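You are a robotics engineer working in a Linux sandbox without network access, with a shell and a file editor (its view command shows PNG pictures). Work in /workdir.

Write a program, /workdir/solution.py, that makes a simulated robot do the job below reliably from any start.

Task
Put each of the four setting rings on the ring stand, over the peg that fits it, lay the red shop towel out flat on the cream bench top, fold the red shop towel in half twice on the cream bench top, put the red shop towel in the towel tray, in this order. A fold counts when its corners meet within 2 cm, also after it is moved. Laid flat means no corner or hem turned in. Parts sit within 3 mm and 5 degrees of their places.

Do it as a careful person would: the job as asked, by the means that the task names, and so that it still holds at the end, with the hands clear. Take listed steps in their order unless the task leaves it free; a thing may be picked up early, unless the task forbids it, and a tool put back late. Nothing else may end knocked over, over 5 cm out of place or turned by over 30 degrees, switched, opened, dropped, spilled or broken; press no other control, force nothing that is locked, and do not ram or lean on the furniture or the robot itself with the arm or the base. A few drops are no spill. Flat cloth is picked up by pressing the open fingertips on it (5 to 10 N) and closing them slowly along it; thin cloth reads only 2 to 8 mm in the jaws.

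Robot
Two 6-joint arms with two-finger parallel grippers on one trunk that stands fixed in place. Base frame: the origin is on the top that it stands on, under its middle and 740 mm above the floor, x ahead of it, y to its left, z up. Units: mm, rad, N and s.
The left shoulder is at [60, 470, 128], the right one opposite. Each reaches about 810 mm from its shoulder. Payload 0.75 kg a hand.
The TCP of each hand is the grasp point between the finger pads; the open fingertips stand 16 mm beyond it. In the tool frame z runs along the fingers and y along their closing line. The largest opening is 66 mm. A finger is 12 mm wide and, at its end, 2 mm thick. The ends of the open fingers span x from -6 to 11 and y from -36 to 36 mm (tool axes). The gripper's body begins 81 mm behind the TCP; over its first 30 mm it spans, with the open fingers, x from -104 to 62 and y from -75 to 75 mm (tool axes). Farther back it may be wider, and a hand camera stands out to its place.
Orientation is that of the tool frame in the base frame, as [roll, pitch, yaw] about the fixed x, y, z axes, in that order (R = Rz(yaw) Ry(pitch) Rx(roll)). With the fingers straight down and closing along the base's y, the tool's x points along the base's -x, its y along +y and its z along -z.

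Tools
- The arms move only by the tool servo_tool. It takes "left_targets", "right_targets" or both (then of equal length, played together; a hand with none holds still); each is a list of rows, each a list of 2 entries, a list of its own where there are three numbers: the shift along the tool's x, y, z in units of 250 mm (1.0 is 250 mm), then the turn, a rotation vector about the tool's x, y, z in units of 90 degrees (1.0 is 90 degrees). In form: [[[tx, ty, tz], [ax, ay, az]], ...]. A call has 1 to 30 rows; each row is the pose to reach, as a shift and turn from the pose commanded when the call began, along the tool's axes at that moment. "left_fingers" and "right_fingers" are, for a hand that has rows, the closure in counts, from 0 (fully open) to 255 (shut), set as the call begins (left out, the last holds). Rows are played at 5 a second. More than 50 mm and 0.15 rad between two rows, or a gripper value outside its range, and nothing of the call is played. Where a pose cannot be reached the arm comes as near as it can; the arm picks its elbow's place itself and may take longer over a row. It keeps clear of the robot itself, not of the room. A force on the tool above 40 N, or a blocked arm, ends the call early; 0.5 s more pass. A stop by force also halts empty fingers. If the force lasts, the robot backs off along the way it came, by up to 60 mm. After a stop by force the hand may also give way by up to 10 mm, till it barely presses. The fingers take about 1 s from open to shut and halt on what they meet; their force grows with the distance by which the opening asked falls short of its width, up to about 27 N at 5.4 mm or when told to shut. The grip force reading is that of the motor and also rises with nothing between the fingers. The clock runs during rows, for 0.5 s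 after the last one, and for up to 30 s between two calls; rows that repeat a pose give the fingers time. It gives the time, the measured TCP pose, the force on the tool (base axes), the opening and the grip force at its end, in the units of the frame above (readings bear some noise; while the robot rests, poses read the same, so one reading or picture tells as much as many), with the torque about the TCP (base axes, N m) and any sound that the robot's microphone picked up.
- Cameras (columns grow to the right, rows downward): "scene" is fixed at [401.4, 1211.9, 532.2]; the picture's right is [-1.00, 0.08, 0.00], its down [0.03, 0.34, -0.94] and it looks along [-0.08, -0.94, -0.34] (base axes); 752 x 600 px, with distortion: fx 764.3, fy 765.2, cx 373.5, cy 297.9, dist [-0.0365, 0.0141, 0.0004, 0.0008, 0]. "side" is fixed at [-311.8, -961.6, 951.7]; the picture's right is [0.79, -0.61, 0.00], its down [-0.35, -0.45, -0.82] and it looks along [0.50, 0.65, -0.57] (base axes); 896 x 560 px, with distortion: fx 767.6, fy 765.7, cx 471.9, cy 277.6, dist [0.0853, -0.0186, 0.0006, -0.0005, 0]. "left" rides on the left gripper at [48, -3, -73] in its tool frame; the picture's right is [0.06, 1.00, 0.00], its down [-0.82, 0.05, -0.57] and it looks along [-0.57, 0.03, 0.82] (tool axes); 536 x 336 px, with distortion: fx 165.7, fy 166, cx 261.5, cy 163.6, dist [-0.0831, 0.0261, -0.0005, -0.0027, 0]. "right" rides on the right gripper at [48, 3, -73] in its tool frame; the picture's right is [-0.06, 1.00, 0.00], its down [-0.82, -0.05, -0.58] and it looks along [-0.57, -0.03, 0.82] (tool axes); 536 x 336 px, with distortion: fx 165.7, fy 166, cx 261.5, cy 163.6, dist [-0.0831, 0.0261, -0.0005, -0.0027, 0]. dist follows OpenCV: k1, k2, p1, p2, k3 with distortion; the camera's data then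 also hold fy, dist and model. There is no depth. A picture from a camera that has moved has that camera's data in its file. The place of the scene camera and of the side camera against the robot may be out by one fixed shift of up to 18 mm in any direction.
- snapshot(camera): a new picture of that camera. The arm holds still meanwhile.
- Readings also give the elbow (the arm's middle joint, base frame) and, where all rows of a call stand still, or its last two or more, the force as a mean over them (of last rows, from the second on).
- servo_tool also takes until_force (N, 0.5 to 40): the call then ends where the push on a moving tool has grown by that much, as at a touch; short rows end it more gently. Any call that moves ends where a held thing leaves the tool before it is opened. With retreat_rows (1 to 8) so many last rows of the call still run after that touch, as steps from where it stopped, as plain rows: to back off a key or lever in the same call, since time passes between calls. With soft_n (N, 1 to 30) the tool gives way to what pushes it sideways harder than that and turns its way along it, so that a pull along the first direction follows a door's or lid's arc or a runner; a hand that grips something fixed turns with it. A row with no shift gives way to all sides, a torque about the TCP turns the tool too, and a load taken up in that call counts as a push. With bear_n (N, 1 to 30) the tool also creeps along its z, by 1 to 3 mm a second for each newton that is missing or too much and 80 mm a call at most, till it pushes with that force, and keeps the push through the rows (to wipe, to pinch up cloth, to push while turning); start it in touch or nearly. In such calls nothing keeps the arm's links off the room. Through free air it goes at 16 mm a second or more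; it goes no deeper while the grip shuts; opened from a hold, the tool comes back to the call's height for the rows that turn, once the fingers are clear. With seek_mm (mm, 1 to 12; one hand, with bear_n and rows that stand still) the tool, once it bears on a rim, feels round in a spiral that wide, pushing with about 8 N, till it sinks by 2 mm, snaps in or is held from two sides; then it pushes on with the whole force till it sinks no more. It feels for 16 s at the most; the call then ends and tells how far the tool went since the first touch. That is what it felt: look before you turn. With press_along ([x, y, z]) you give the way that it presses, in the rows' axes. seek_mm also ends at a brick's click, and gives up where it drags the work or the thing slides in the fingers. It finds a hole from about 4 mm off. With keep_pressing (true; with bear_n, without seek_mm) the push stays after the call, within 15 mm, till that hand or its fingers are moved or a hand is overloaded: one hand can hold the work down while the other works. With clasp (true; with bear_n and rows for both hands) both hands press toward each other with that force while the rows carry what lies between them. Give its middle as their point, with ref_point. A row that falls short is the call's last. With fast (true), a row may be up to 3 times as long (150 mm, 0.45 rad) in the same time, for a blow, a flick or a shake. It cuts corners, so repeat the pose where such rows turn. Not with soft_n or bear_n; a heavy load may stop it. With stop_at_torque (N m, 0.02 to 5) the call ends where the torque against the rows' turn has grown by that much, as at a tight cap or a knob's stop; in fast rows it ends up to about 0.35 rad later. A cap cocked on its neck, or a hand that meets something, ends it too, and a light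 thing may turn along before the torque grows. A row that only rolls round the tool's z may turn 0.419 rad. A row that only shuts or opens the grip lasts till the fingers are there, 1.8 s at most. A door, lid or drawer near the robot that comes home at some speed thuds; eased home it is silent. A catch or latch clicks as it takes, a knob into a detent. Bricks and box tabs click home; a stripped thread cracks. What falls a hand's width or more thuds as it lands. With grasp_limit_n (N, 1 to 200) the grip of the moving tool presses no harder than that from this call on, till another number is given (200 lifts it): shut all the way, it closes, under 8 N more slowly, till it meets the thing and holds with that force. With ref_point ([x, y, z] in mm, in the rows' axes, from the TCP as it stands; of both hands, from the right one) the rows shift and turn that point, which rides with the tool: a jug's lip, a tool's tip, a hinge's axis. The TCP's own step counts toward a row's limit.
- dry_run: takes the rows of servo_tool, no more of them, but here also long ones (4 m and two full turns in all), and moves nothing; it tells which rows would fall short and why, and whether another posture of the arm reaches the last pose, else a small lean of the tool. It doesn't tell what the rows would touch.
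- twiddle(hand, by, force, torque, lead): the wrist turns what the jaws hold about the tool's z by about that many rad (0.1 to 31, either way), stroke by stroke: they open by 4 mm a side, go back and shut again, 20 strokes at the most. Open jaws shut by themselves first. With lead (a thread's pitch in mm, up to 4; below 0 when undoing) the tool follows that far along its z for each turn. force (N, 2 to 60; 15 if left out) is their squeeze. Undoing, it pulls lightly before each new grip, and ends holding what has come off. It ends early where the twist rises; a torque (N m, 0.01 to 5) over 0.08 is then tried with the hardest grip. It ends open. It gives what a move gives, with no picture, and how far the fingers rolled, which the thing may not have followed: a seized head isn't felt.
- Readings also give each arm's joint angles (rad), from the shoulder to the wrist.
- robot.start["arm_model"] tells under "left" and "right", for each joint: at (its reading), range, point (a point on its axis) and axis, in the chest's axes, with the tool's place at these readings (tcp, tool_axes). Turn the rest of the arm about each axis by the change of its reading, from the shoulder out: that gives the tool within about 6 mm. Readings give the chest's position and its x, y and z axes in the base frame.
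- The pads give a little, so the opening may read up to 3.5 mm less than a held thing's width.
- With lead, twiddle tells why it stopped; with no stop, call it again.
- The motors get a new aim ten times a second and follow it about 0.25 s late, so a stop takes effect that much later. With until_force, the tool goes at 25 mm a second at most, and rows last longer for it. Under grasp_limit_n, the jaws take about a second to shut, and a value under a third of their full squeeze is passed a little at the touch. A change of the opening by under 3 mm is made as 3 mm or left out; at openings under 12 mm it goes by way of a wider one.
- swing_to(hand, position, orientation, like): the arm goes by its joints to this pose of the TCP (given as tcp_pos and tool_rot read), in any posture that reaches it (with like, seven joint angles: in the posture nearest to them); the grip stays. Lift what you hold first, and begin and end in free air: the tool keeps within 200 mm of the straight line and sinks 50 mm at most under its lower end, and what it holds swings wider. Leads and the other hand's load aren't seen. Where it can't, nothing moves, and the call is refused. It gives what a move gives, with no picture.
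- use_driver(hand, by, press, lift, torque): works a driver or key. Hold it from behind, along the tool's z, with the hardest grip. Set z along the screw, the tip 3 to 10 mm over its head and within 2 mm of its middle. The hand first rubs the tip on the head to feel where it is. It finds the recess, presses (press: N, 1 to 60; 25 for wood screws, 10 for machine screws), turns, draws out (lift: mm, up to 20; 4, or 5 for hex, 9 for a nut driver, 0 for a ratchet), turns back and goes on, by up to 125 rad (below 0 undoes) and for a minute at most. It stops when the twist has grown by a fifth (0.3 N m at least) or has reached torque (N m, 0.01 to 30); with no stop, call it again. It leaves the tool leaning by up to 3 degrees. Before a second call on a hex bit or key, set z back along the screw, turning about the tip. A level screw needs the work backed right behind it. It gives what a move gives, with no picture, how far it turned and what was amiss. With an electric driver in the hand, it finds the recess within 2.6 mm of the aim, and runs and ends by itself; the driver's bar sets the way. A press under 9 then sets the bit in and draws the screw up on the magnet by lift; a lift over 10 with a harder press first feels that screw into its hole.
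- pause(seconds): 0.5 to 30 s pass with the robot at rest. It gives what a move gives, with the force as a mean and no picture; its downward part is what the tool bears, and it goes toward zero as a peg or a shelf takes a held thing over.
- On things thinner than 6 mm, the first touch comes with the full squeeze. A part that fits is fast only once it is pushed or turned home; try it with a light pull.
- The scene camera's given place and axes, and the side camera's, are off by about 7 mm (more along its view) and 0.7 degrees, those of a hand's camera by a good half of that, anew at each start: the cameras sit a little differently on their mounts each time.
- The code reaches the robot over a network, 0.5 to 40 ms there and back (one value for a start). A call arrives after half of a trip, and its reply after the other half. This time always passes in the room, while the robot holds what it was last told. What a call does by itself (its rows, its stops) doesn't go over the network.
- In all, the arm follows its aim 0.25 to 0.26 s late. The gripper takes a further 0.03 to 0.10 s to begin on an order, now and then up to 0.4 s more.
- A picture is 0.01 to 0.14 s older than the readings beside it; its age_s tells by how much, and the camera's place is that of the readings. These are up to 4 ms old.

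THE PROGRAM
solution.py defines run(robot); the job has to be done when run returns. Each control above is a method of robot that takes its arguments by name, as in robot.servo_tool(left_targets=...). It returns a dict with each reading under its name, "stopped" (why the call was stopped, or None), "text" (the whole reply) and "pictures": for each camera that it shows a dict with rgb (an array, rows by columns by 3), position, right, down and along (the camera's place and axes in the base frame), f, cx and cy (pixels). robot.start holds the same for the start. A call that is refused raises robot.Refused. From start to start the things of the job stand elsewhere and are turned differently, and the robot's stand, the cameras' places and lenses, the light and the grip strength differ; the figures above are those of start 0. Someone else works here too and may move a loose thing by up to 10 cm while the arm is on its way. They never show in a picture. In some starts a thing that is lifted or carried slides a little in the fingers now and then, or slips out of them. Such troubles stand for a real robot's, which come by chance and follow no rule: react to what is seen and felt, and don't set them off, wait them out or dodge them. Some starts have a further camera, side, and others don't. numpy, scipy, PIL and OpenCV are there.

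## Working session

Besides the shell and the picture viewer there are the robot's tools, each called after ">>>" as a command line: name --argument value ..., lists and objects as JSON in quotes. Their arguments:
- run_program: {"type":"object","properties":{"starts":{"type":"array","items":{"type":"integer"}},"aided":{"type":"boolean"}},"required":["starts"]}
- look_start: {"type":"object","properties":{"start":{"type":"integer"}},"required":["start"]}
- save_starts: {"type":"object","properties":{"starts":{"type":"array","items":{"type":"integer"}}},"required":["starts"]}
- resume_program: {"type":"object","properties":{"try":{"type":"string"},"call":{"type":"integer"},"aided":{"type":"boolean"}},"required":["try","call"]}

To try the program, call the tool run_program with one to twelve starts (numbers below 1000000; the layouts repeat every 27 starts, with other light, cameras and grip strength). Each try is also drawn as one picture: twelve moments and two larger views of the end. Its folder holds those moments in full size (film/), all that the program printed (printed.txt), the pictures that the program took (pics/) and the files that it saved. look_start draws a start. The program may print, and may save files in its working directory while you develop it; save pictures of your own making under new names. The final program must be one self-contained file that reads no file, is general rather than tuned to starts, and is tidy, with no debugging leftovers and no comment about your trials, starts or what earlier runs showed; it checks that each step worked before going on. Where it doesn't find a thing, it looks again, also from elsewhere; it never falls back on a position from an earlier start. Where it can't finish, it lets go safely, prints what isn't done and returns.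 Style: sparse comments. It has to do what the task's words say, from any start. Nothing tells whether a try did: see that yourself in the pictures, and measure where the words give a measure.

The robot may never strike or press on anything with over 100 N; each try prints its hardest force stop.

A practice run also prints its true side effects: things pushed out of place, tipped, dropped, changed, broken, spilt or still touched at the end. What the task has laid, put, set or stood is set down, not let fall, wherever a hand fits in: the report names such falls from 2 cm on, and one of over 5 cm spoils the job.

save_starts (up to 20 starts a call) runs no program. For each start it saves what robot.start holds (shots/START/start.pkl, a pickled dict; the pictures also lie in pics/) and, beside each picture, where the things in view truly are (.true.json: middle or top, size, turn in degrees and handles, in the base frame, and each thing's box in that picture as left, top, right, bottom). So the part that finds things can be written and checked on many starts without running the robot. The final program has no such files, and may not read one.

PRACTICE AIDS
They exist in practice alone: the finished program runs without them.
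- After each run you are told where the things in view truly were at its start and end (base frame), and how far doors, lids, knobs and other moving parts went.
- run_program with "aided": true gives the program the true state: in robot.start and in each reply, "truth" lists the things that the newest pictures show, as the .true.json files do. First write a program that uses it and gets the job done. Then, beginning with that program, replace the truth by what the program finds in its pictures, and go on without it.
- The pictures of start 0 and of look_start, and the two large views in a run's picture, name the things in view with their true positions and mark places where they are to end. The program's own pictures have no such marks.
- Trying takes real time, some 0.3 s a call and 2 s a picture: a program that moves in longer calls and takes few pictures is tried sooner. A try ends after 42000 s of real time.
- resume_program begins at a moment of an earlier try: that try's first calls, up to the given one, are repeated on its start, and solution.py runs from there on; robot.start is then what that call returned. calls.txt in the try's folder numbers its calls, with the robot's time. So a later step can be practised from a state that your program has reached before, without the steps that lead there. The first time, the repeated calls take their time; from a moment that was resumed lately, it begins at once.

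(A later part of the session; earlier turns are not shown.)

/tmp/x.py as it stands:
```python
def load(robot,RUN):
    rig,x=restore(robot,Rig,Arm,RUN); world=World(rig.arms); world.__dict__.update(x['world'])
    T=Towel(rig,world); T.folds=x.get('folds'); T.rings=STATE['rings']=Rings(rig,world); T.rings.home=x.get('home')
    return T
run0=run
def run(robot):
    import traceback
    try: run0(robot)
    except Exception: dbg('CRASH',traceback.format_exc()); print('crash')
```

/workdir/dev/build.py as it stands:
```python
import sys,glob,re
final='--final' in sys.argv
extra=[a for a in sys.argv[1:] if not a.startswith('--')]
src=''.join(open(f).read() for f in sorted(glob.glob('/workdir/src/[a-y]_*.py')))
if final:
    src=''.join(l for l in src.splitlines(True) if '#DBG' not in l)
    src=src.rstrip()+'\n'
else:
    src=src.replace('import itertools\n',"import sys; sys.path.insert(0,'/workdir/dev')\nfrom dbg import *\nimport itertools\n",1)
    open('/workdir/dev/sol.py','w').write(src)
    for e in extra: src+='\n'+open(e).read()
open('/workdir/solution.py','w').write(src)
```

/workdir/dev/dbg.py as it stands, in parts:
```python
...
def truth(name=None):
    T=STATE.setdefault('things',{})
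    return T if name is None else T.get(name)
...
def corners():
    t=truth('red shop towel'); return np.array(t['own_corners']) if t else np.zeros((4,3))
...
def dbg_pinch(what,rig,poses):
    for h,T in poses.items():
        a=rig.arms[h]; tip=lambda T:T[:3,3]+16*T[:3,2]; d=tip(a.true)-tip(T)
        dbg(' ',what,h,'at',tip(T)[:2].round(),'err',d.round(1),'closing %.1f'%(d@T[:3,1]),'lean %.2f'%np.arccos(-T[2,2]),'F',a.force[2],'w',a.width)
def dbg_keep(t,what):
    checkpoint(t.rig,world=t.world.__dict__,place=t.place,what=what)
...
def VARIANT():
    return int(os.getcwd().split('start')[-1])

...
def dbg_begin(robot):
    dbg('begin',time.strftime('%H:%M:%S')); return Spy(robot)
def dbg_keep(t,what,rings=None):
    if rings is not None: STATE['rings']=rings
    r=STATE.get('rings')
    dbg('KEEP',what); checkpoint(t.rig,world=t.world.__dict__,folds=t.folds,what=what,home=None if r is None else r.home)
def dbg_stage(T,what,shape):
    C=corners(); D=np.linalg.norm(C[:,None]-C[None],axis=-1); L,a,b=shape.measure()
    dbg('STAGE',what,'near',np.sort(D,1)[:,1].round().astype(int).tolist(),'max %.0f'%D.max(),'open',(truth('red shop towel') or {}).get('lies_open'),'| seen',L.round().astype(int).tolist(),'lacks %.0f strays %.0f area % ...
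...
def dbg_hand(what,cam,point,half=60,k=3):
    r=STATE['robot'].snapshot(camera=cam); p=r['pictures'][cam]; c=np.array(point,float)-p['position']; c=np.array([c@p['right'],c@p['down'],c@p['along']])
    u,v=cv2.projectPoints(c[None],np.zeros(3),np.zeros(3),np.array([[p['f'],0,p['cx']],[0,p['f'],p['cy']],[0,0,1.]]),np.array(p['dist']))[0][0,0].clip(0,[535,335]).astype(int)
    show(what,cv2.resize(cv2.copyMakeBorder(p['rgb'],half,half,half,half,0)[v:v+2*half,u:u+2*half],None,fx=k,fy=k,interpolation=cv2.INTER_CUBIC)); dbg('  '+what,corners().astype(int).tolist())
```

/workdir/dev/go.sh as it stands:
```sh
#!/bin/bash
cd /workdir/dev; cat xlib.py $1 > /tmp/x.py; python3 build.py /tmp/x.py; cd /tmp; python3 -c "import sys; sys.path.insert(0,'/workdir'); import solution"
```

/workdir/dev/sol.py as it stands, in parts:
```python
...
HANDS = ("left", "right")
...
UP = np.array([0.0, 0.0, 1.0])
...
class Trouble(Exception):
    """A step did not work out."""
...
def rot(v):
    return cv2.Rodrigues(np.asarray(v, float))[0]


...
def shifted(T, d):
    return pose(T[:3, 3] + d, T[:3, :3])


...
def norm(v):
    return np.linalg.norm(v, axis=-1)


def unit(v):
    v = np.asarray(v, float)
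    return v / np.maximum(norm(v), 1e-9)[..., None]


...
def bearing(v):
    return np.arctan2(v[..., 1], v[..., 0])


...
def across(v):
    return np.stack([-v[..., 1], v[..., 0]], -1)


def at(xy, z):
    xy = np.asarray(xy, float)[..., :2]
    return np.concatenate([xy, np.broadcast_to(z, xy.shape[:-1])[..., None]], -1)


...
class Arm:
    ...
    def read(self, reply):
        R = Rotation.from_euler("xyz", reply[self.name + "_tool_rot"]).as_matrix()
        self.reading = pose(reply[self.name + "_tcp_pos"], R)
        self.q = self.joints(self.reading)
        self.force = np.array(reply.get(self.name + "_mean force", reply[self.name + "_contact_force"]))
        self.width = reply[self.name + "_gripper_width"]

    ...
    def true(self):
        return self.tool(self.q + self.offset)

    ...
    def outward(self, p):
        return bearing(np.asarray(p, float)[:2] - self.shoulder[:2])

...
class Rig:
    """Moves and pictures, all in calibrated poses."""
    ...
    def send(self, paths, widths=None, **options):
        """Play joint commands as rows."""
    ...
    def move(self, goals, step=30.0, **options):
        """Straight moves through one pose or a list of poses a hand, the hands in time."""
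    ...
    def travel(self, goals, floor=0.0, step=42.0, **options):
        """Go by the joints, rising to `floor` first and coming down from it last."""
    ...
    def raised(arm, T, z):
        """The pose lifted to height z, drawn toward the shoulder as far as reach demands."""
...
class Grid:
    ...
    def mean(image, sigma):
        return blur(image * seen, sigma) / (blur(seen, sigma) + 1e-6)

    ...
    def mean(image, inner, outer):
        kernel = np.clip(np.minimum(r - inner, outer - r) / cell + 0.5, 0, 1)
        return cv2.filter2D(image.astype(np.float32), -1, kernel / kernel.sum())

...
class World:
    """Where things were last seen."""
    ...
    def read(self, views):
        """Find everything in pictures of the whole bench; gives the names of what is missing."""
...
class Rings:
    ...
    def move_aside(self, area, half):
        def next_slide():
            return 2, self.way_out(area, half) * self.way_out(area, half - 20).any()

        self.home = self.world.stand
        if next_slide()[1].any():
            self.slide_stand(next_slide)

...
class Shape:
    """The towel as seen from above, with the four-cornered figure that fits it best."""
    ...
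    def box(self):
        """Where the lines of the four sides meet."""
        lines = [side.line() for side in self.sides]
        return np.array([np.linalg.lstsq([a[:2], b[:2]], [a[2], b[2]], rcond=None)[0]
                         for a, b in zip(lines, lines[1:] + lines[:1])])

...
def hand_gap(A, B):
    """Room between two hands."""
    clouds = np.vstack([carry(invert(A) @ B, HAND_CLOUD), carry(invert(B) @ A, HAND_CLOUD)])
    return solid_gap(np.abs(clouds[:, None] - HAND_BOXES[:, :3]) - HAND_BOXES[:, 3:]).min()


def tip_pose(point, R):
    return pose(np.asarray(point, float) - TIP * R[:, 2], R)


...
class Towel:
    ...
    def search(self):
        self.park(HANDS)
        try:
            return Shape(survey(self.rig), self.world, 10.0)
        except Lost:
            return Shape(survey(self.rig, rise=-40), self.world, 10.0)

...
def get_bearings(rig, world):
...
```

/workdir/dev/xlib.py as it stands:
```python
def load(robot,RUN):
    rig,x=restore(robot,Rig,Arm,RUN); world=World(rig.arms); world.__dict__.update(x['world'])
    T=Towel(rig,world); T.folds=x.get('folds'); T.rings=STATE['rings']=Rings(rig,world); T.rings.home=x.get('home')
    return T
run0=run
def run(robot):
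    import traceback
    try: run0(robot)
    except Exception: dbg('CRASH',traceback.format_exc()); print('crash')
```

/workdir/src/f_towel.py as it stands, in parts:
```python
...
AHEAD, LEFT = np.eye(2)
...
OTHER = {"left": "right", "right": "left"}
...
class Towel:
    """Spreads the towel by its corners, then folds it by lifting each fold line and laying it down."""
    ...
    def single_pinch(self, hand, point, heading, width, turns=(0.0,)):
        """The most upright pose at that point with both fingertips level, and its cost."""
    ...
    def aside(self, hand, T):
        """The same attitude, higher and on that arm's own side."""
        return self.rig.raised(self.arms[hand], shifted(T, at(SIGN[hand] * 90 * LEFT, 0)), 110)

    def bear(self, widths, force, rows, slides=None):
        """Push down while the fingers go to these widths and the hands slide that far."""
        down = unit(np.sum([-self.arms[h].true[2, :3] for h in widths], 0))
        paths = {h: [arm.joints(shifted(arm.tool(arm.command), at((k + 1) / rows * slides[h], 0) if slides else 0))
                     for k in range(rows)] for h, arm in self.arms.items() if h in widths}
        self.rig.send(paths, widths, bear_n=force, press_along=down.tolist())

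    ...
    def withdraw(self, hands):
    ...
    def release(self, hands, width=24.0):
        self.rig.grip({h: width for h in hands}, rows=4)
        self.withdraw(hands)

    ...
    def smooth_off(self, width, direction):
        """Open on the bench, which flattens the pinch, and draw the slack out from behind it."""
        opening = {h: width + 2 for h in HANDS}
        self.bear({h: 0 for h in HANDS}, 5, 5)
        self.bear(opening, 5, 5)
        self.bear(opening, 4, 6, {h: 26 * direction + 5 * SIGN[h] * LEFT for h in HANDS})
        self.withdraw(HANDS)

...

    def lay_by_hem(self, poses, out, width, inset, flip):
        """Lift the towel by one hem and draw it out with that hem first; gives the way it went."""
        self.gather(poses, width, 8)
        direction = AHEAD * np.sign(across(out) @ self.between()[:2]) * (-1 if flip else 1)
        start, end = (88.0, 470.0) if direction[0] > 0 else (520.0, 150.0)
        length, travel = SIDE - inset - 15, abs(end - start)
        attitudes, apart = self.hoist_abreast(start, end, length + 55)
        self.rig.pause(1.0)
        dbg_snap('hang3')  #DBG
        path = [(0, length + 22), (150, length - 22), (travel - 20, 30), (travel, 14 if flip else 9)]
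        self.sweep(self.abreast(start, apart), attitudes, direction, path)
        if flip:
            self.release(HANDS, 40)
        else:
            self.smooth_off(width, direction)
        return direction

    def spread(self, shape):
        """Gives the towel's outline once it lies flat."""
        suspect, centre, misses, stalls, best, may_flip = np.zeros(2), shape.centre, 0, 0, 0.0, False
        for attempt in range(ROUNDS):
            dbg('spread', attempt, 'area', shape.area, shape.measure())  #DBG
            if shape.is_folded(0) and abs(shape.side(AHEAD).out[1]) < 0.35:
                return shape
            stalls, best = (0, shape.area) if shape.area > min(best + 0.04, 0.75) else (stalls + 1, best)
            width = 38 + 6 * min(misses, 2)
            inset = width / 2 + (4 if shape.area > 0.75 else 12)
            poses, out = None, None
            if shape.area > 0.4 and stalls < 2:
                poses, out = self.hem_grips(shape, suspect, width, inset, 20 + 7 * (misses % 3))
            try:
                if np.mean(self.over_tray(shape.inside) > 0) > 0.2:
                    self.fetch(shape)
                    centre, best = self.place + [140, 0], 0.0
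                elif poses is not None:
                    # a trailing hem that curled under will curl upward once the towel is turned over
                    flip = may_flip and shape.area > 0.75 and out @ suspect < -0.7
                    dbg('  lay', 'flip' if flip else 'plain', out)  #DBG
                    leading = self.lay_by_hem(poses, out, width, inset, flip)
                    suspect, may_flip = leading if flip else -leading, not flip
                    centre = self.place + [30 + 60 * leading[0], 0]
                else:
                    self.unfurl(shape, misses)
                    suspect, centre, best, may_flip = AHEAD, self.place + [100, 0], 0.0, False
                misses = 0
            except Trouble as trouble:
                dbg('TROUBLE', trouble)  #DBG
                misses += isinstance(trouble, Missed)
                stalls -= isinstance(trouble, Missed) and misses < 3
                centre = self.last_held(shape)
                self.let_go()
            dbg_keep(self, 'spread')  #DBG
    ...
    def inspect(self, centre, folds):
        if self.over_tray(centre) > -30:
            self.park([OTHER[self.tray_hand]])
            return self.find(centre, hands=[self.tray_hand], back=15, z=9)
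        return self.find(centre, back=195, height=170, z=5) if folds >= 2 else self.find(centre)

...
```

View /tmp/m.png

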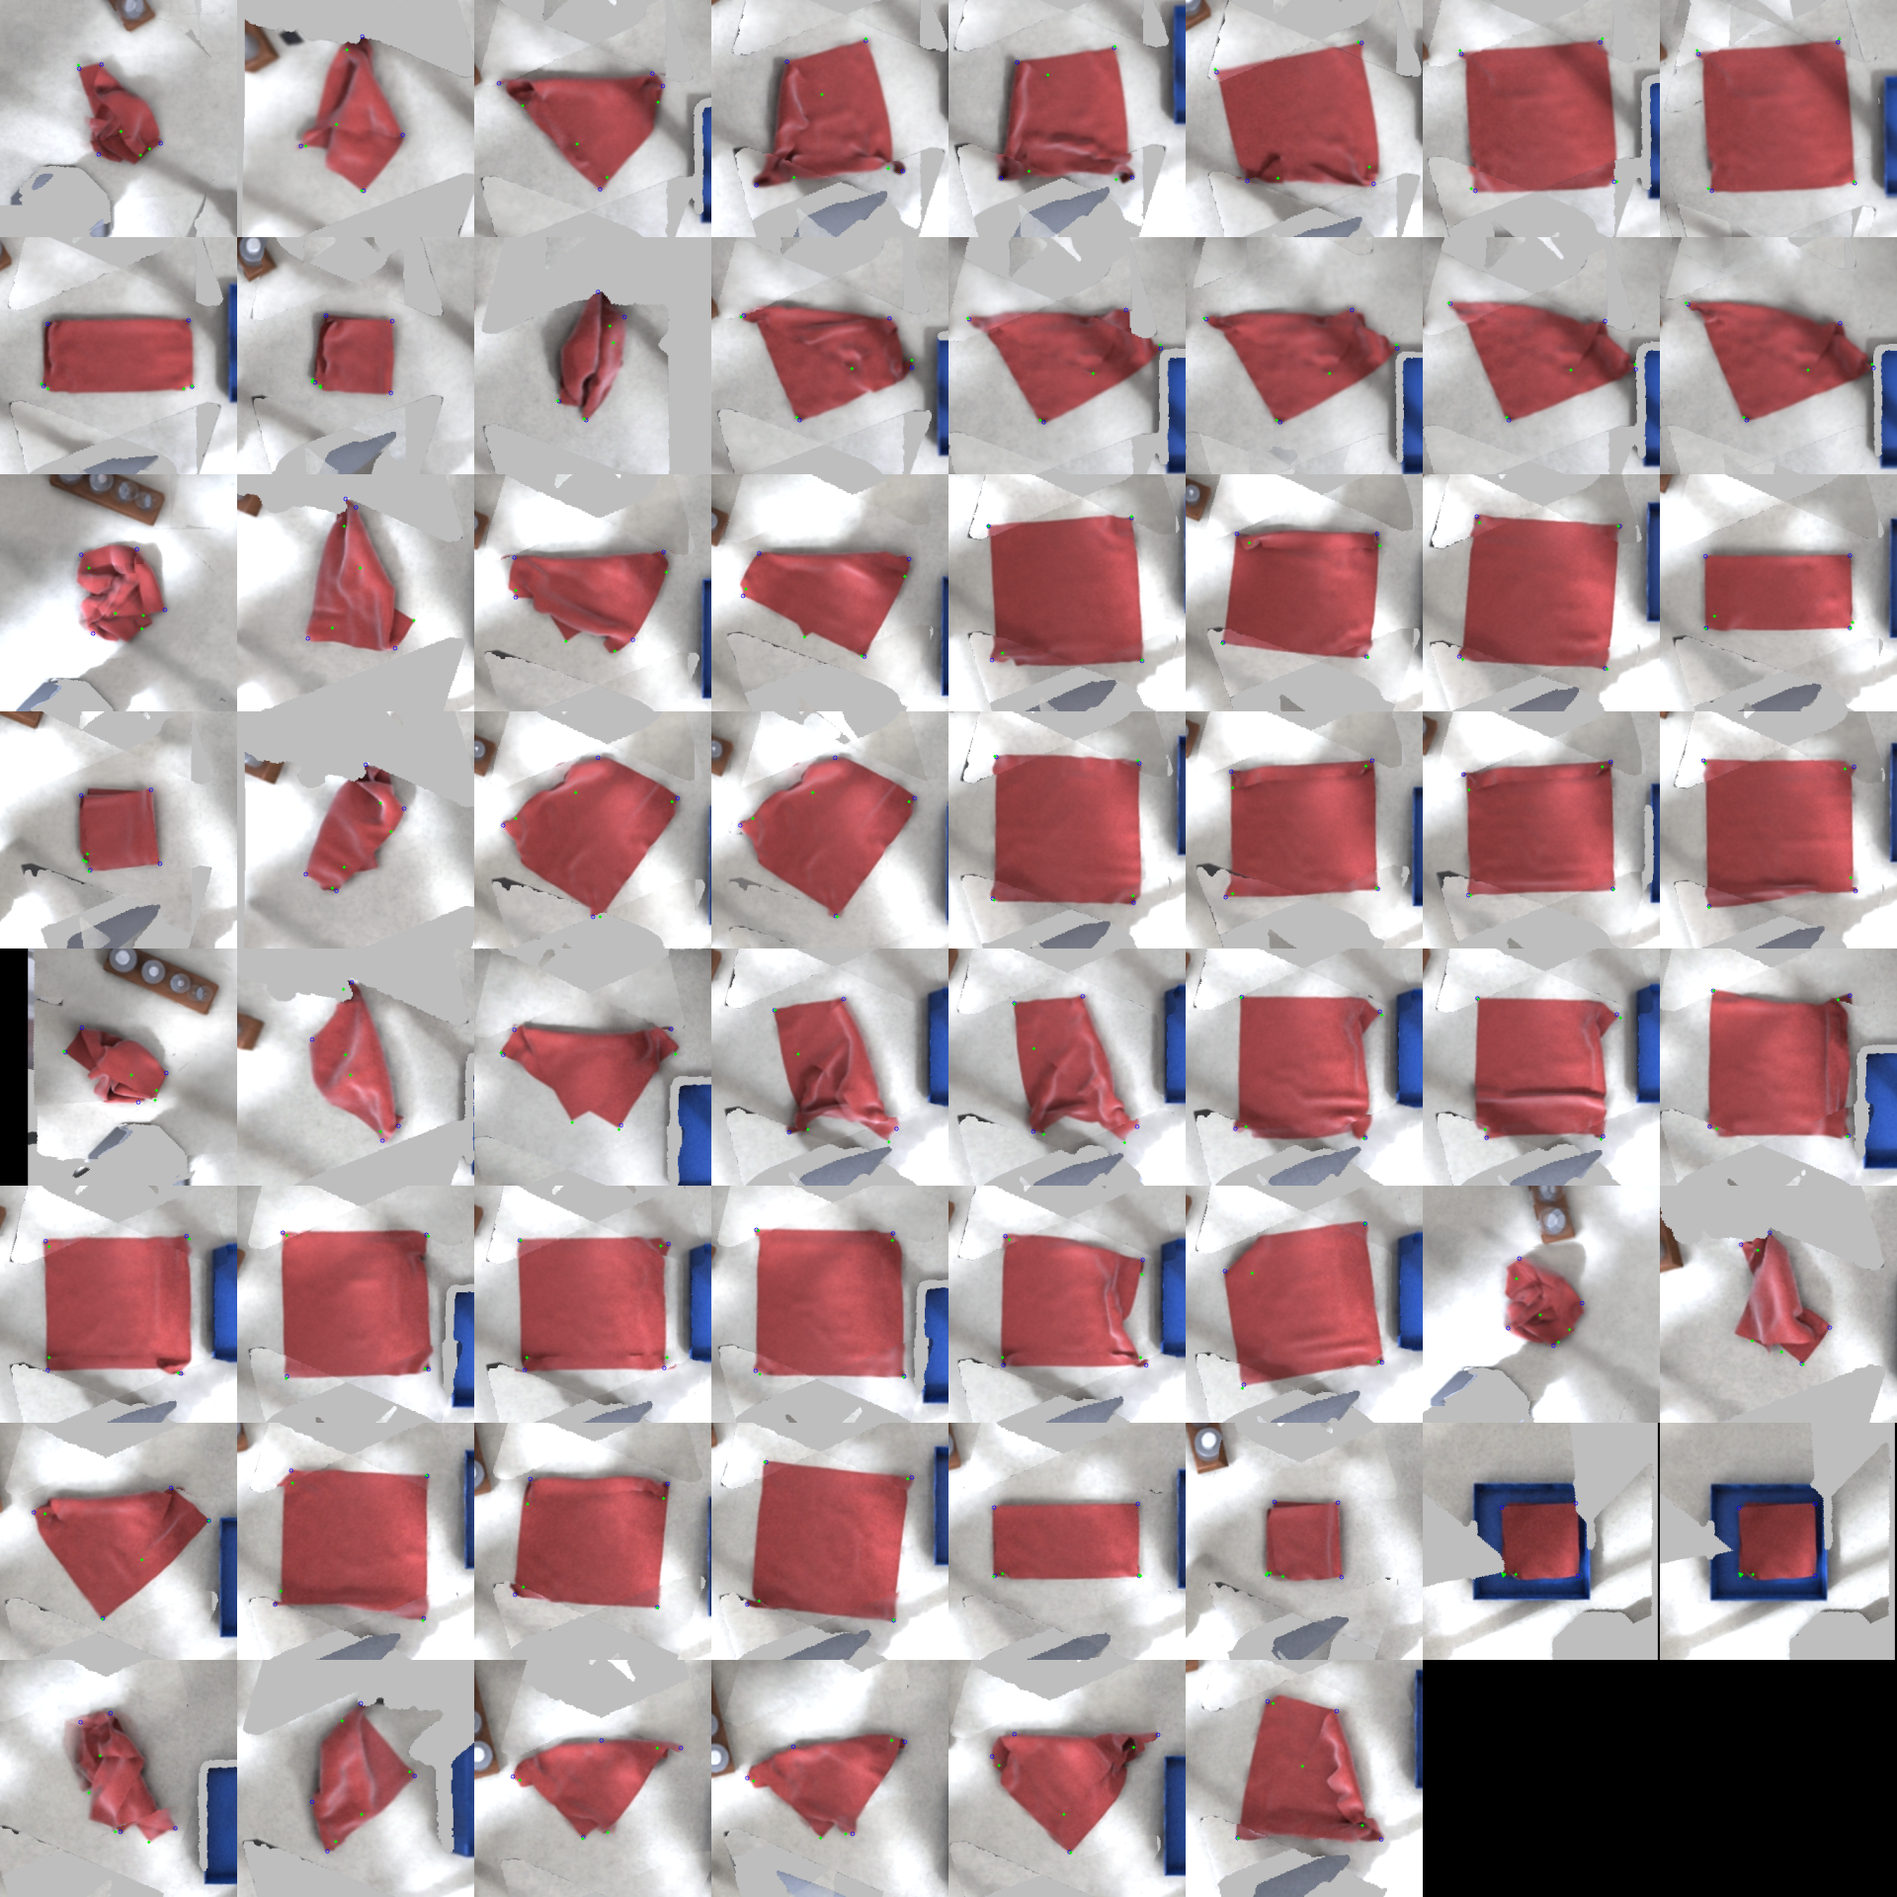

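```bash
cd /workdir && cat > dev/trans.py <<'E'
import sys,re,glob,numpy as np,itertools
def state(C):
    # inward displacement of each corner, from the lengths of its two hems and the diagonal
    C=np.array(C,float); D=np.linalg.norm(C[:,None,:2]-C[None,:,:2],axis=-1)
    S=np.array([[0,0],[1,0],[1,1],[0,1]])*308.
    o=np.argsort(np.arctan2(*(C[:,:2]-C[:,:2].mean(0)).T[::-1])); P=C[o,:2]; best=None
    for i,j in itertools.combinations(range(4),2):
        a=np.arctan2(*(P[j]-P[i])[::-1])-np.arctan2(*(S[j]-S[i])[::-1]); R=np.array([[np.cos(a),-np.sin(a)],[np.sin(a),np.cos(a)]])
        Q=S@R.T; Q+=(P[[i,j]]-Q[[i,j]]).mean(0); u=Q.mean(0)-Q; u/=np.linalg.norm(u,axis=1)[:,None]
        d=((P-Q)*u).sum(1); c=np.sqrt(np.linalg.norm(P-Q,axis=1)+2).sum()+np.maximum(-d-4,0).sum()
        if best is None or c<best[0]: best=c,d
    d=np.zeros(4); d[o]=best[1]
    return ['%s%2d'%('B' if z>3 and (x>9 or z>11) else 'A' if x>11 else '.',x) for x,z in zip(d,C[:,2])]
if __name__=='__main__':
  from collections import Counter; N=Counter()
  for d in sorted(sum([glob.glob('runs/%s_*'%r) for r in sys.argv[1:]],[])):
    L=open(d+'/log.txt').read().splitlines(); prev=None; kind='p'
    for i,l in enumerate(L):
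        if 'shape area' in l: m=re.search(r'true (\[\[.*\]\]) (\S+) (\S+)',l); prev=eval(m[1]),float(m[2])
        if '  lay ' in l: kind=l.split()[3][0]
        if ' hang3 ' in l:
            H=np.array(eval(l.split('hang3')[1])); A=[x for x in L[i:] if 'shape area' in x]
            if not A: continue
            m=re.search(r'true (\[\[.*\]\]) (\S+) (\S+)',A[0]); C=eval(m[1]); o=np.argsort(H[:,2])
            if float(m[2])<0.92 or kind!='p': continue
            a=state(prev[0]) if prev[1]>0.92 else ['?  ']*4; b=state(C)
            print(d[5:],l.split()[0][1:],prev[1],m[2],'trail',[(a[k],int(H[k,2]),b[k]) for k in o[:2]],'lead',[(a[k],b[k]) for k in o[2:]])
            for k in range(4): N[d[5:8],'trail' if k in o[:2] else 'lead',a[k][0],b[k][0]]+=1
  for k in sorted(N): print(k,N[k])
E
python3 dev/trans.py 068 | sed "s/'//g"
```

```text
068_start12 417 0.58 0.97 trail [(?  , 47, . 0), (?  , 51, . 0)] lead [(?  , A56), (?  , .-3)]
068_start12 439 0.97 0.99 trail [(.-3, 34, .-3), (A56, 65, A31)] lead [(. 0, .-3), (. 0, . 2)]
068_start12 478 0.85 1.00 trail [(?  , 43, .-4), (?  , 61, B18)] lead [(?  , .-4), (?  , B14)]
068_start12 517 0.92 0.98 trail [(?  , 54, .-4), (?  , 59, A12)] lead [(?  , A39), (?  , .-4)]
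068_start12 539 0.98 0.99 trail [(.-4, 48, . 0), (A39, 72, A42)] lead [(.-4, .-3), (A12, . 0)]
068_start13 428 0.85 0.97 trail [(?  , 43, . 6), (?  , 56, .-2)] lead [(?  , . 2), (?  , .-2)]
068_start13 598 0.57 0.97 trail [(?  , 39, .-5), (?  , 77, A34)] lead [(?  , .-5), (?  , B 8)]
068_start13 651 0.81 0.93 trail [(?  , 63, . 0), (?  , 71, .-3)] lead [(?  , .-3), (?  , B44)]
068_start13 726 0.8 0.96 trail [(?  , 51, .-3), (?  , 74, A34)] lead [(?  , .-3), (?  , B20)]
068_start14 343 0.9 0.96 trail [(?  , 62, .-1), (?  , 71, A30)] lead [(?  , . 5), (?  , .-1)]
068_start14 382 0.9 0.98 trail [(?  , 35, .-5), (?  , 38, B30)] lead [(?  , .-5), (?  , . 5)]
068_start15 299 0.66 0.99 trail [(?  , 44, .-1), (?  , 51, .-3)] lead [(?  , .-6), (?  , .-1)]
068_start16 333 0.54 0.98 trail [(?  , 43, . 0), (?  , 53, . 0)] lead [(?  , A32), (?  , .-2)]
068_start16 372 0.81 0.98 trail [(?  , 38, . 0), (?  , 54, B17)] lead [(?  , . 0), (?  , .-4)]
068_start16 458 0.76 0.98 trail [(?  , 62, . 4), (?  , 64, . 0)] lead [(?  , . 0), (?  , B13)]
068_start16 511 0.85 0.92 trail [(?  , 57, .-1), (?  , 82, A18)] lead [(?  , A40), (?  , .-1)]
068_start16 550 0.78 0.97 trail [(?  , 54, . 0), (?  , 63, B 5)] lead [(?  , . 0), (?  , B16)]
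068_start16 647 0.88 0.98 trail [(?  , 38, .-4), (?  , 69, B12)] lead [(?  , . 9), (?  , .-4)]
068_start17 462 0.9 0.97 trail [(?  , 59, . 0), (?  , 73, B23)] lead [(?  , B 0), (?  , . 2)]
068_start17 501 0.89 0.99 trail [(?  , 48, .-3), (?  , 66, . 2)] lead [(?  , .-3), (?  , A28)]
068_start17 540 0.78 0.95 trail [(?  , 33, .-3), (?  , 99, A86)] lead [(?  , B17), (?  , .-3)]
068_start18 331 0.53 0.92 trail [(?  , 47, .-2), (?  , 64, .-2)] lead [(?  , .-4), (?  , B30)]
068_start18 353 0.92 0.98 trail [(?  , 52, .-1), (?  , 58, . 2)] lead [(?  , .-1), (?  , . 3)]
068_start18 391 0.51 1.00 trail [(?  , 29, .-1), (?  , 53, .-4)] lead [(?  , .-1), (?  , .-3)]
068_start18 473 0.64 1.00 trail [(?  , 49, .-4), (?  , 50, .-2)] lead [(?  , .-4), (?  , .-4)]
068_start18 584 0.63 0.98 trail [(?  , 54, . 1), (?  , 59, . 1)] lead [(?  , . 0), (?  , .-3)]
068_start18 750 0.7 0.98 trail [(?  , 47, . 1), (?  , 48, .-2)] lead [(?  , .-2), (?  , .-2)]
068_start18 877 0.81 0.98 trail [(?  , 45, .-2), (?  , 61, . 0)] lead [(?  , . 0), (?  , .-2)]
068_start18 960 0.55 0.95 trail [(?  , 46, . 0), (?  , 49, . 0)] lead [(?  , A56), (?  , .-2)]
068_start18 982 0.95 0.95 trail [(.-2, 46, .-1), (A56, 68, A51)] lead [(. 0, . 0), (. 0, .-1)]
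068_start18 1021 0.84 0.96 trail [(?  , 55, B32), (?  , 110, .-4)] lead [(?  , .-4), (?  , B20)]
068_start18 1060 0.87 0.98 trail [(?  , 45, A33), (?  , 52, .-4)] lead [(?  , .-4), (?  , B11)]
068_start18 1102 0.85 0.96 trail [(?  , 47, B 3), (?  , 61, B-1)] lead [(?  , B12), (?  , .-1)]
068_start18 1201 0.81 0.98 trail [(?  , 38, .-3), (?  , 61, B 1)] lead [(?  , .-3), (?  , B11)]
068_start18 1327 0.68 0.99 trail [(?  , 47, .-4), (?  , 54, .-1)] lead [(?  , .-1), (?  , .-6)]
068_start19 406 0.51 0.97 trail [(?  , 52, . 0), (?  , 70, B 0)] lead [(?  , . 0), (?  , B 6)]
068_start19 648 0.75 0.96 trail [(?  , 41, . 0), (?  , 53, .-2)] lead [(?  , . 0), (?  , B41)]
068_start19 690 0.92 0.95 trail [(?  , 56, A29), (?  , 58, .-2)] lead [(?  , . 7), (?  , .-2)]
068_start20 380 0.84 0.98 trail [(?  , 35, . 2), (?  , 45, .-1)] lead [(?  , .-1), (?  , B19)]
068_start21 337 0.64 0.99 trail [(?  , 51, .-1), (?  , 66, A15)] lead [(?  , .-1), (?  , .-2)]
068_start21 401 0.85 0.99 trail [(?  , 42, .-1), (?  , 55, .-1)] lead [(?  , B15), (?  , .-4)]
068_start23 309 0.63 0.93 trail [(?  , 63, B-1), (?  , 69, .-1)] lead [(?  , B31), (?  , B24)]
068_start23 542 0.8 0.95 trail [(?  , 37, .-1), (?  , 59, B11)] lead [(?  , A31), (?  , .-1)]
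068_start23 590 0.87 0.94 trail [(?  , 52, .-3), (?  , 64, B16)] lead [(?  , . 5), (?  , .-3)]
068_start23 767 0.63 0.96 trail [(?  , 54, B-5), (?  , 63, B16)] lead [(?  , A44), (?  , .-5)]
068_start23 818 0.87 0.96 trail [(?  , 58, B 0), (?  , 76, B23)] lead [(?  , . 0), (?  , . 9)]
068_start23 860 0.85 0.97 trail [(?  , 58, . 0), (?  , 66, B 8)] lead [(?  , A38), (?  , . 0)]
(068, lead, ., .) 5
(068, lead, ?, .) 60
(068, lead, ?, A) 9
(068, lead, ?, B) 19
(068, lead, A, .) 1
(068, trail, ., .) 3
(068, trail, ?, .) 60
(068, trail, ?, A) 9
(068, trail, ?, B) 19
(068, trail, A, A) 3
```

```bash
cd /workdir && cat dev/layouts.py; python3 dev/layouts.py 2>&1 | cut -c1-220 | head -30; grep -n "def move_aside" -A42 src/d_rings.py; grep -n "class World" -A60 src/c_scene.py | head -120
```

```text
import pickle, json, glob
for s in range(40):
    d=pickle.load(open(f'shots/{s}/start.pkl','rb'))
    T={}
    for f in glob.glob(f'shots/{s}/pics/*.true.json'):
        for t in json.load(open(f))['things']:
            T[t['name']+('_top' if 'top' in t else '')]=t
    def c(n): 
        t=T.get(n)
        if t is None: return '-'
        p=t.get('centre',t.get('top'))
        return '(%d,%d)'%(p[0],p[1])+(('y%d'%t['yaw']) if 'ring stand' in n or 'tray' in n or 'bench' in n else '')+(str([int(x) for x in t['size']]) if 'ring stand' in n or 'tray' in n or 'bench' in n else ('d%d'%t['size'][0] if 'size' in t else ''))
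    print(s,list(d['pictures']),[int(x) for x in d['pictures']['scene']['position']],'st',c('ring stand'),*[c(n+' setting ring') for n in ('tiny','small','middle','large')],'tw',c('red shop towel'),T['red shop towel']['lies_open'],T['red shop towel']['top_z'],'tray',c('towel tray'),c('cream bench top_top'), [n for n in T if not any(k in n for k in ('ring','towel','bench'))])
0 ['scene', 'right', 'left', 'side'] [401, 1211, 532] st (487,239)y158[240, 68, 42] (488,97)d32 (294,-151)d38 (648,-409)d46 (569,-43)d54 tw (337,360) 0.25 79.0 tray (320,-320)y-90[235, 235, 30] (335,30)y-90[1230, 790] []
1 ['scene', 'right', 'left', 'side'] [73, 859, 469] st (521,296)y118[240, 68, 42] (547,-1)d32 (665,-152)d38 (455,-119)d46 (490,90)d54 tw (338,380) 0.24 76.0 tray (320,-320)y-90[235, 235, 30] (335,30)y-90[1230, 790] []
2 ['scene', 'right', 'left', 'side'] [504, 1318, 382] st (343,215)y80[240, 68, 42] (316,-70)d32 (495,-452)d38 (520,-140)d46 (466,15)d54 tw (325,430) 0.29 59.0 tray (270,-270)y-90[235, 235, 30] (285,80)y-90[1230, 790] []
3 ['scene', 'right', 'left', 'side'] [599, 851, 523] st (570,260)y19[240, 68, 42] (351,41)d32 (543,-434)d38 (579,-7)d46 (450,118)d54 tw (306,360) 0.26 59.0 tray (320,-320)y-90[235, 235, 30] (335,30)y-90[1230, 790] []
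4 ['scene', 'right', 'left', 'side'] [461, 889, 524] st (560,264)y-152[240, 68, 42] (477,-7)d32 (543,-361)d38 (651,-282)d46 (498,-98)d54 tw (349,376) 0.27 66.0 tray (320,-320)y-90[235, 235, 30] (335,30)y-90[1230, 790] []
5 ['scene', 'right', 'left', 'side'] [529, 924, 428] st (425,207)y-159[240, 68, 42] (403,1)d32 (614,-466)d38 (622,-362)d46 (412,-120)d54 tw (343,358) 0.3 58.0 tray (320,-320)y-90[235, 235, 30] (335,30)y-90[1230, 790] []
6 ['scene', 'right', 'left', 'side'] [544, 904, 410] st (407,264)y170[240, 68, 42] (563,35)d32 (543,-308)d38 (477,-393)d46 (412,128)d54 tw (273,484) 0.25 55.0 tray (270,-270)y-90[235, 235, 30] (285,80)y-90[1230, 790] []
7 ['scene', 'right', 'left', 'side'] [-385, 495, 537] st (527,318)y86[240, 68, 42] (417,4)d32 (631,-111)d38 (618,-465)d46 (552,-157)d54 tw (273,329) 0.22 68.0 tray (320,-320)y-90[235, 235, 30] (335,30)y-90[1230, 790] []
8 ['scene', 'right', 'left', 'side'] [147, 927, 339] st (382,253)y-151[240, 68, 42] (386,92)d32 (516,-115)d38 (606,-106)d46 (476,-310)d54 tw (272,496) 0.23 75.0 tray (270,-270)y-90[235, 235, 30] (285,80)y-90[1230, 790] [
9 ['scene', 'right', 'left', 'side'] [390, 845, 395] st (608,155)y114[240, 68, 42] (588,-255)d32 (675,-354)d38 (523,-487)d46 (344,-44)d54 tw (306,323) 0.25 54.0 tray (320,-420)y-90[235, 235, 30] (335,-70)y-90[1230, 790] 
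10 ['scene', 'right', 'left', 'side'] [105, 893, 385] st (523,306)y7[240, 68, 42] (628,-235)d32 (564,-315)d38 (498,-215)d46 (581,-113)d54 tw (303,429) 0.22 80.0 tray (320,-320)y-90[235, 235, 30] (335,30)y-90[1230, 790] [
11 ['scene', 'right', 'left', 'side'] [396, 914, 468] st (435,294)y91[240, 68, 42] (529,-393)d32 (442,-352)d38 (365,-67)d46 (597,82)d54 tw (303,444) 0.28 55.0 tray - (285,80)y-90[1230, 790] []
12 ['scene', 'right', 'left', 'side'] [555, 924, 373] st (356,209)y67[240, 68, 42] (425,-413)d32 (492,-37)d38 (448,-207)d46 (394,-54)d54 tw (308,477) 0.26 56.0 tray (270,-270)y-90[235, 235, 30] (285,80)y-90[1230, 790] []
13 ['scene', 'right', 'left', 'side'] [-71, 819, 399] st (579,304)y-146[240, 68, 42] (404,-546)d32 (540,-369)d38 (526,-223)d46 (652,-296)d54 tw (265,337) 0.24 52.0 tray (320,-320)y-90[235, 235, 30] (335,30)y-90[1230, 790
14 ['scene', 'right', 'left', 'side'] [-514, 757, 717] st (573,317)y-172[240, 68, 42] (362,-146)d32 (640,-104)d38 (424,-32)d46 (457,54)d54 tw (324,411) 0.25 62.0 tray (320,-320)y-90[235, 235, 30] (335,30)y-90[1230, 790] 
15 ['scene', 'right', 'left', 'side'] [470, -880, 341] st (294,37)y118[240, 68, 42] (432,148)d32 (487,-57)d38 (557,-210)d46 (508,-344)d54 tw (280,382) 0.27 62.0 tray (320,-320)y-90[235, 235, 30] (335,30)y-90[1230, 790] [
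16 ['scene', 'right', 'left', 'side'] [607, 877, 508] st (538,333)y70[240, 68, 42] (508,-317)d32 (585,-272)d38 (445,-54)d46 (519,147)d54 tw (343,358) 0.3 58.0 tray (320,-320)y-90[235, 235, 30] (335,30)y-90[1230, 790] []
17 ['scene', 'right', 'left', 'side'] [521, 882, 507] st (483,320)y65[240, 68, 42] (462,51)d32 (549,-250)d38 (446,-177)d46 (526,-44)d54 tw (286,497) 0.23 58.0 tray (270,-270)y-90[235, 235, 30] (285,80)y-90[1230, 790] []
18 ['scene', 'right', 'left', 'side'] [496, 1279, 550] st (573,352)y25[240, 68, 42] (565,-458)d32 (625,-298)d38 (292,-130)d46 (575,195)d54 tw (279,414) 0.22 60.0 tray (320,-320)y-90[235, 235, 30] (335,30)y-90[1230, 790] 
19 ['scene', 'right', 'left', 'side'] [24, -1019, 456] st (371,213)y6[240, 68, 42] (543,116)d32 (431,-515)d38 (575,-254)d46 (575,-30)d54 tw (353,409) 0.24 63.0 tray (320,-320)y-90[235, 235, 30] (335,30)y-90[1230, 790] []
20 ['scene', 'right', 'left', 'side'] [322, 885, 454] st (503,234)y-163[240, 68, 42] (499,-49)d32 (593,-524)d38 (654,-288)d46 (409,-54)d54 tw (304,338) 0.23 79.0 tray (320,-320)y-90[235, 235, 30] (335,30)y-90[1230, 790] 
21 ['scene', 'right', 'left', 'side'] [385, 922, 399] st (521,284)y-60[240, 68, 42] (607,20)d32 (561,-173)d38 (539,-287)d46 (554,-81)d54 tw (285,348) 0.26 57.0 tray (320,-320)y-90[235, 235, 30] (335,30)y-90[1230, 790] []
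22 ['scene', 'right', 'left', 'side'] [97, 899, 408] st (526,300)y-2[240, 68, 42] (491,-150)d32 (490,10)d38 (600,-405)d46 (342,-21)d54 tw (278,352) 0.22 82.0 tray (320,-320)y-90[235, 235, 30] (335,30)y-90[1230, 790] []
23 ['scene', 'right', 'left', 'side'] [296, 1267, 653] st (454,226)y-171[240, 68, 42] (264,53)d32 (599,-303)d38 (489,-220)d46 (391,38)d54 tw (265,500) 0.25 59.0 tray (270,-270)y-90[235, 235, 30] (285,80)y-90[1230, 790] [
24 ['scene', 'right', 'left', 'side'] [539, 906, 436] st (471,246)y10[240, 68, 42] (418,-155)d32 (656,-105)d38 (534,-290)d46 (422,46)d54 tw (343,358) 0.3 58.0 tray (320,-320)y-90[235, 235, 30] (335,30)y-90[1230, 790] []
25 ['scene', 'right', 'left', 'side'] [174, 938, 377] st (499,320)y-83[240, 68, 42] (320,-76)d32 (502,-263)d38 (491,-403)d46 (380,221)d54 tw (284,367) 0.24 59.0 tray (270,-270)y-90[235, 235, 30] (285,80)y-90[1230, 790] [
26 ['scene', 'right', 'left', 'side'] [136, -1000, 543] st (570,399)y36[240, 68, 42] (561,61)d32 (404,-104)d38 (464,-535)d46 (556,-377)d54 tw (319,295) 0.27 61.0 tray (320,-320)y-90[235, 235, 30] (335,30)y-90[1230, 790] 
27 ['scene', 'right', 'left', 'side'] [572, 1149, 677] st (487,239)y158[240, 68, 42] (488,97)d32 (294,-151)d38 (648,-409)d46 (569,-43)d54 tw (337,360) 0.25 79.0 tray (320,-320)y-90[235, 235, 30] (335,30)y-90[1230, 790] [
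28 ['scene', 'right', 'left', 'side'] [270, 879, 547] st (521,296)y118[240, 68, 42] (547,-1)d32 (665,-152)d38 (455,-119)d46 (490,90)d54 tw (338,380) 0.24 76.0 tray (320,-320)y-90[235, 235, 30] (335,30)y-90[1230, 790] []
29 ['scene', 'right', 'left', 'side'] [232, -1055, 362] st (343,215)y80[240, 68, 42] (316,-70)d32 (495,-452)d38 (520,-140)d46 (466,15)d54 tw (325,430) 0.29 59.0 tray (270,-270)y-90[235, 235, 30] (285,80)y-90[1230, 790] [
326:    def move_aside(self, area, half):
327-        def next_slide():
328-            return 2, self.way_out(area, half) * self.way_out(area, half - 20).any()
329-
330-        self.home = self.world.stand
331-        if next_slide()[1].any():
332-            self.slide_stand(next_slide)
333-
334-    def put_back(self):
335-        def next_slide():
336-            off = pegs_of(self.home) - pegs_of(self.world.stand)
337-            return (2, off[2]) if norm(off[2]) > 12 else (0, off[0] * (norm(off[0]) > 20))
338-
339-        if self.home is not None:
340-            self.world.heap = None
341-            if not self.slide_stand(next_slide):
342-                raise Trouble("the ring stand isn't back in its place")
343-
344-
202:class World:
203-    """Where things were last seen."""
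204-
205-    def __init__(self, arms):
206-        self.bases = [arm.shoulder[:2] for arm in arms.values()]
207-        self.low = self.high = self.tray = self.stand = self.heap = None
208-        self.rings, self.seated = {}, set()
209-
210-    def on_bench(self, xy, margin=0.0):
211-        xy = np.asarray(xy)[..., :2]
212-        return np.all((xy > self.low + margin) & (xy < self.high - margin), -1)
213-
214-    def robot_gap(self, points):
215-        gaps = [post_gap(points, np.zeros(2), 58, 170), post_gap(points, np.zeros(2), 28, 2000)]
216-        for base in self.bases:
217-            gaps += [post_gap(points, base, 135, 25), post_gap(points, base, 95, 200)]
218-        return np.min(gaps, 0)
219-
220-    def gap(self, points, skip=()):
221-        """Distance of points from all that stands on or behind the bench."""
222-        gaps = [self.robot_gap(points), self.high[0] + 15 - points[..., 0]]
223-        if "tray" not in skip:
224-            gaps.append(box_gap(points, self.tray, TRAY_HALF, TRAY_HIGH))
225-        if "stand" not in skip:
226-            gaps.append(box_gap(points, self.stand, STAND_HALF, BASE_HIGH))
227-        for i, peg in enumerate(pegs_of(self.stand)):
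228-            if ("peg", i) not in skip:
229-                gaps.append(post_gap(points, peg, BORE[i], PEG_HIGH))
230-            if i in self.seated and ("peg", i) not in skip:
231-                gaps.append(post_gap(points, peg, OUTER[i], BASE_HIGH + RING_HIGH))
232-        gaps += [post_gap(points, p, OUTER[i], p[2]) for i, p in self.rings.items() if ("ring", i) not in skip]
233-        if self.heap is not None and "towel" not in skip:
234-            gaps += [post_gap(points, p, 14, p[2]) for p in self.heap]
235-        return np.min(gaps, 0)
236-
237-    def read(self, views):
238-        """Find everything in pictures of the whole bench; gives the names of what is missing."""
239-        grid = Grid((-60, -760), (800, 760), 2.0)
240-        tone, seen = top_view(views, grid, 0.0)
241-        bare = seen & (norm(tone[..., 1:]) < 0.06) & (tone[..., 0] > -0.7)
242-        bare = largest(grow(grow(bare, 4), -9))
243-        rows, columns = np.flatnonzero(bare.sum(1) > 200), np.flatnonzero(bare.sum(0) > 80)
244-        if len(rows) < 200 or len(columns) < 400:
245-            return ["bench"]
246-        self.low = grid.place([0, columns[0] - 5])
247-        self.high = grid.place([rows[-1] + 5, columns[-1] + 5])
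248-        grid = Grid(self.low, self.high, 1.5)
249-        free = self.robot_gap(grid.points(5.0)) > 0
250-        tone, _ = top_view(views, grid, BASE_HIGH)
251-        missing = [name for name, found in (("tray", self.find_tray(views, grid, tone)),
252-                                            ("stand", self.find_stand(views, grid, tone))) if not found]
253-        if "stand" not in missing:
254-            free &= box_gap(grid.points(5.0), self.stand, STAND_HALF, BASE_HIGH) > 0
255-        self.find_heap(grid, tone)
256-        self.name_rings(spot_rings(views, grid, free))
257-        return missing + [RINGS[i] + " ring" for i in range(4) if i not in self.rings and i not in self.seated]
258-
259-    def around(self, centre, half, cell):
260-        return Grid(np.maximum(centre[:2] - half, self.low), np.minimum(centre[:2] + half, self.high), cell)
261-
262-    def read_rings(self, view, centre):
```

```bash
cd /workdir && grep -h "KEEP\|checkpoint" runs/068_start15/log.txt runs/068_start16/log.txt | head -40 | paste - - 
```

```text
[183 292s] KEEP rings	[183 292s] checkpoint 183 08:14:09
[197 322s] KEEP aside	[197 322s] checkpoint 197 08:14:59
[285 465s] KEEP spread	[285 465s] checkpoint 285 08:19:07
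[305 513s] KEEP spread	[305 513s] checkpoint 305 08:20:52
[311 517s] KEEP flat	[311 517s] checkpoint 311 08:20:55
[327 550s] KEEP step1	[327 550s] checkpoint 327 08:22:23
[343 584s] KEEP step2	[343 584s] checkpoint 343 08:23:48
[361 618s] KEEP step3	[361 618s] checkpoint 361 08:25:09
[205 324s] KEEP rings	[205 324s] checkpoint 205 08:14:49
[218 352s] KEEP aside	[218 352s] checkpoint 218 08:15:33
[306 499s] KEEP spread	[306 499s] checkpoint 306 08:20:10
[317 524s] KEEP spread	[317 524s] checkpoint 317 08:21:11
[339 570s] KEEP spread	[339 570s] checkpoint 339 08:22:59
[359 613s] KEEP spread	[359 613s] checkpoint 359 08:24:38
[378 654s] KEEP spread	[378 654s] checkpoint 378 08:26:44
[384 659s] KEEP flat	[384 659s] checkpoint 384 08:26:48
[400 691s] KEEP step1	[400 691s] checkpoint 400 08:28:20
[416 730s] KEEP step2	[416 730s] checkpoint 416 08:30:03
[442 803s] KEEP spread	[442 803s] checkpoint 442 08:33:08
[464 850s] KEEP spread	[464 850s] checkpoint 464 08:34:53
```

```bash
cd /workdir && cp -r src src_bak068 && python3 - <<'E'
import re
p='src/f_towel.py'; s=open(p).read()
s=s.replace("def lay_by_hem(self, poses, out, width, inset, flip):","def lay_by_hem(self, poses, out, width, inset):")
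s=s.replace(" * (-1 if flip else 1)","").replace("(travel, 14 if flip else 9)","(travel, 9)")
s=s.replace("""        if flip:
            self.release(HANDS, 40)
        else:
            self.smooth_off(width, direction)
""","""        self.smooth_off(width, direction)
""")
s=s.replace("suspect, centre, misses, stalls, best, may_flip = np.zeros(2), shape.centre, 0, 0, 0.0, False","suspect, centre, misses, stalls, best = np.zeros(2), shape.centre, 0, 0, 0.0")
s=s.replace("""                    # a trailing hem that curled under will curl upward once the towel is turned over
                    flip = may_flip and shape.area > 0.75 and out @ suspect < -0.7
                    dbg('  lay', 'flip' if flip else 'plain', out)  #DBG
                    leading = self.lay_by_hem(poses, out, width, inset, flip)
                    suspect, may_flip = leading if flip else -leading, not flip
                    centre = self.place + [30 + 60 * leading[0], 0]
""","""                    dbg('  lay', 'plain', out)  #DBG
                    suspect = -self.lay_by_hem(poses, out, width, inset)
                    centre = self.place + [30 - 60 * suspect[0], 0]
""")
s=s.replace("suspect, centre, best, may_flip = AHEAD, self.place + [100, 0], 0.0, False","suspect, centre, best = AHEAD, self.place + [100, 0], 0.0")
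s=s.replace("inset = width / 2 + (4 if shape.area > 0.75 else 12)","inset = width / 2 + 12")
open(p,'w').write(s)
E
cat >> dev/xlib.py <<'E'
def quick(robot):
    robot=dbg_begin(robot); rig=Rig(robot); world=World(rig.arms); rings,T=Rings(rig,world),Towel(rig,world)
    get_bearings(rig,world); rings.move_aside(at(T.place-[10,0],0),np.array([280,235])); dbg_keep(T,'aside',rings); return T
def cstate(shape):
    """for each true corner: its box corner, kind, inward displacement, z"""
    C=corners(); B=shape.box(); out=[]
    for c in C:
        b=B[norm(B-c[:2]).argmin()]; d=norm(b-c[:2])
        out.append((b,'B' if c[2]>3 and (d>11 or c[2]>9) else 'A' if d>13 else '.',int(d),int(c[2])))
    return out
def cstr(S): return ' '.join('%s%d/%d'%s[1:] for s in S)
E
cat > dev/x_w1.py <<'E'
def wipe(T,start,end,pin,F=3,hold=12,rows=12,lean=0.0,W=0):
    rig=T.rig; u=unit(end-start); hand='left' if start[1]>pin[1] else 'right'; other=OTHER[hand]
    P=T.single_pinch(other,pin,T.arms[other].outward(pin),30,(0,.4,-.4))[1]
    A=T.single_pinch(hand,end,bearing(across(u)),W,(0,.3,-.3))[1]
    if P is None or A is None: raise Trouble('wipe out of reach')
    A=tip_pose(at(start,0),rot(-lean*at(across(u),0))@A[:3,:3]); poses={hand:A,other:P}; dbg('  gap',hand_gap(A,P))
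    if hand_gap(A,P)<10: raise Trouble('wipe hands')
    rig.travel({h:T.aside(h,X) for h,X in poses.items()},floor=110,widths={hand:W,other:30},rest=0)
    rig.move({h:[rig.raised(T.arms[h],X,75),rig.raised(T.arms[h],X,50)] for h,X in poses.items()})
    dbg_hand('before',hand,at(end-25*u,0),50,3)
    rig.move({h:shifted(X,4*UP) for h,X in poses.items()},step=6,rest=2)
    a=T.arms[other]; rig.send({other:[a.command]*6},bear_n=hold,press_along=(-a.true[2,:3]).tolist(),keep_pressing=True)
    T.bear({hand:W},F,5); dbg_pinch('down',rig,poses)
    T.bear({hand:W},F,rows,{hand:end-start}); dbg_pinch('wiped',rig,poses)
    T.withdraw([hand]); dbg_hand('after',hand,at(end-25*u,0),50,3)
    T.withdraw(HANDS)
def nearly(T):
    old=Shape.is_folded; Shape.is_folded=lambda s,f: s.area>0.92
    shape=T.spread(T.search()); Shape.is_folded=old; dbg_stage(T,'nearly',shape); return shape
def run0(robot):
    T=quick(robot); shape=nearly(T); tries=[0]*4; rs=np.random.RandomState(VARIANT())
    for n in range(6):
        S=cstate(shape); k=max(range(4),key=lambda k:(S[k][1]!='.')*1.5-tries[k]); tries[k]+=1
        b=S[k][0]; u=unit(b-shape.centre); V=dict(F=[1.5,3][rs.randint(2)],lean=[0,0.3][rs.randint(2)])
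        try: wipe(T,b-80*u,b+18*u,b-335*u,**V)
        except Trouble as e: dbg('TROUBLE',e); T.withdraw(HANDS)
        shape=T.inspect(shape.centre,0); dbg('WIPE',k,V,cstr(S),'->',cstr(cstate(shape)),truth('red shop towel')['top_z']); dbg_keep(T,'wipe')
E
dev/go.sh x_w1.py
```

```text
(no output)
```

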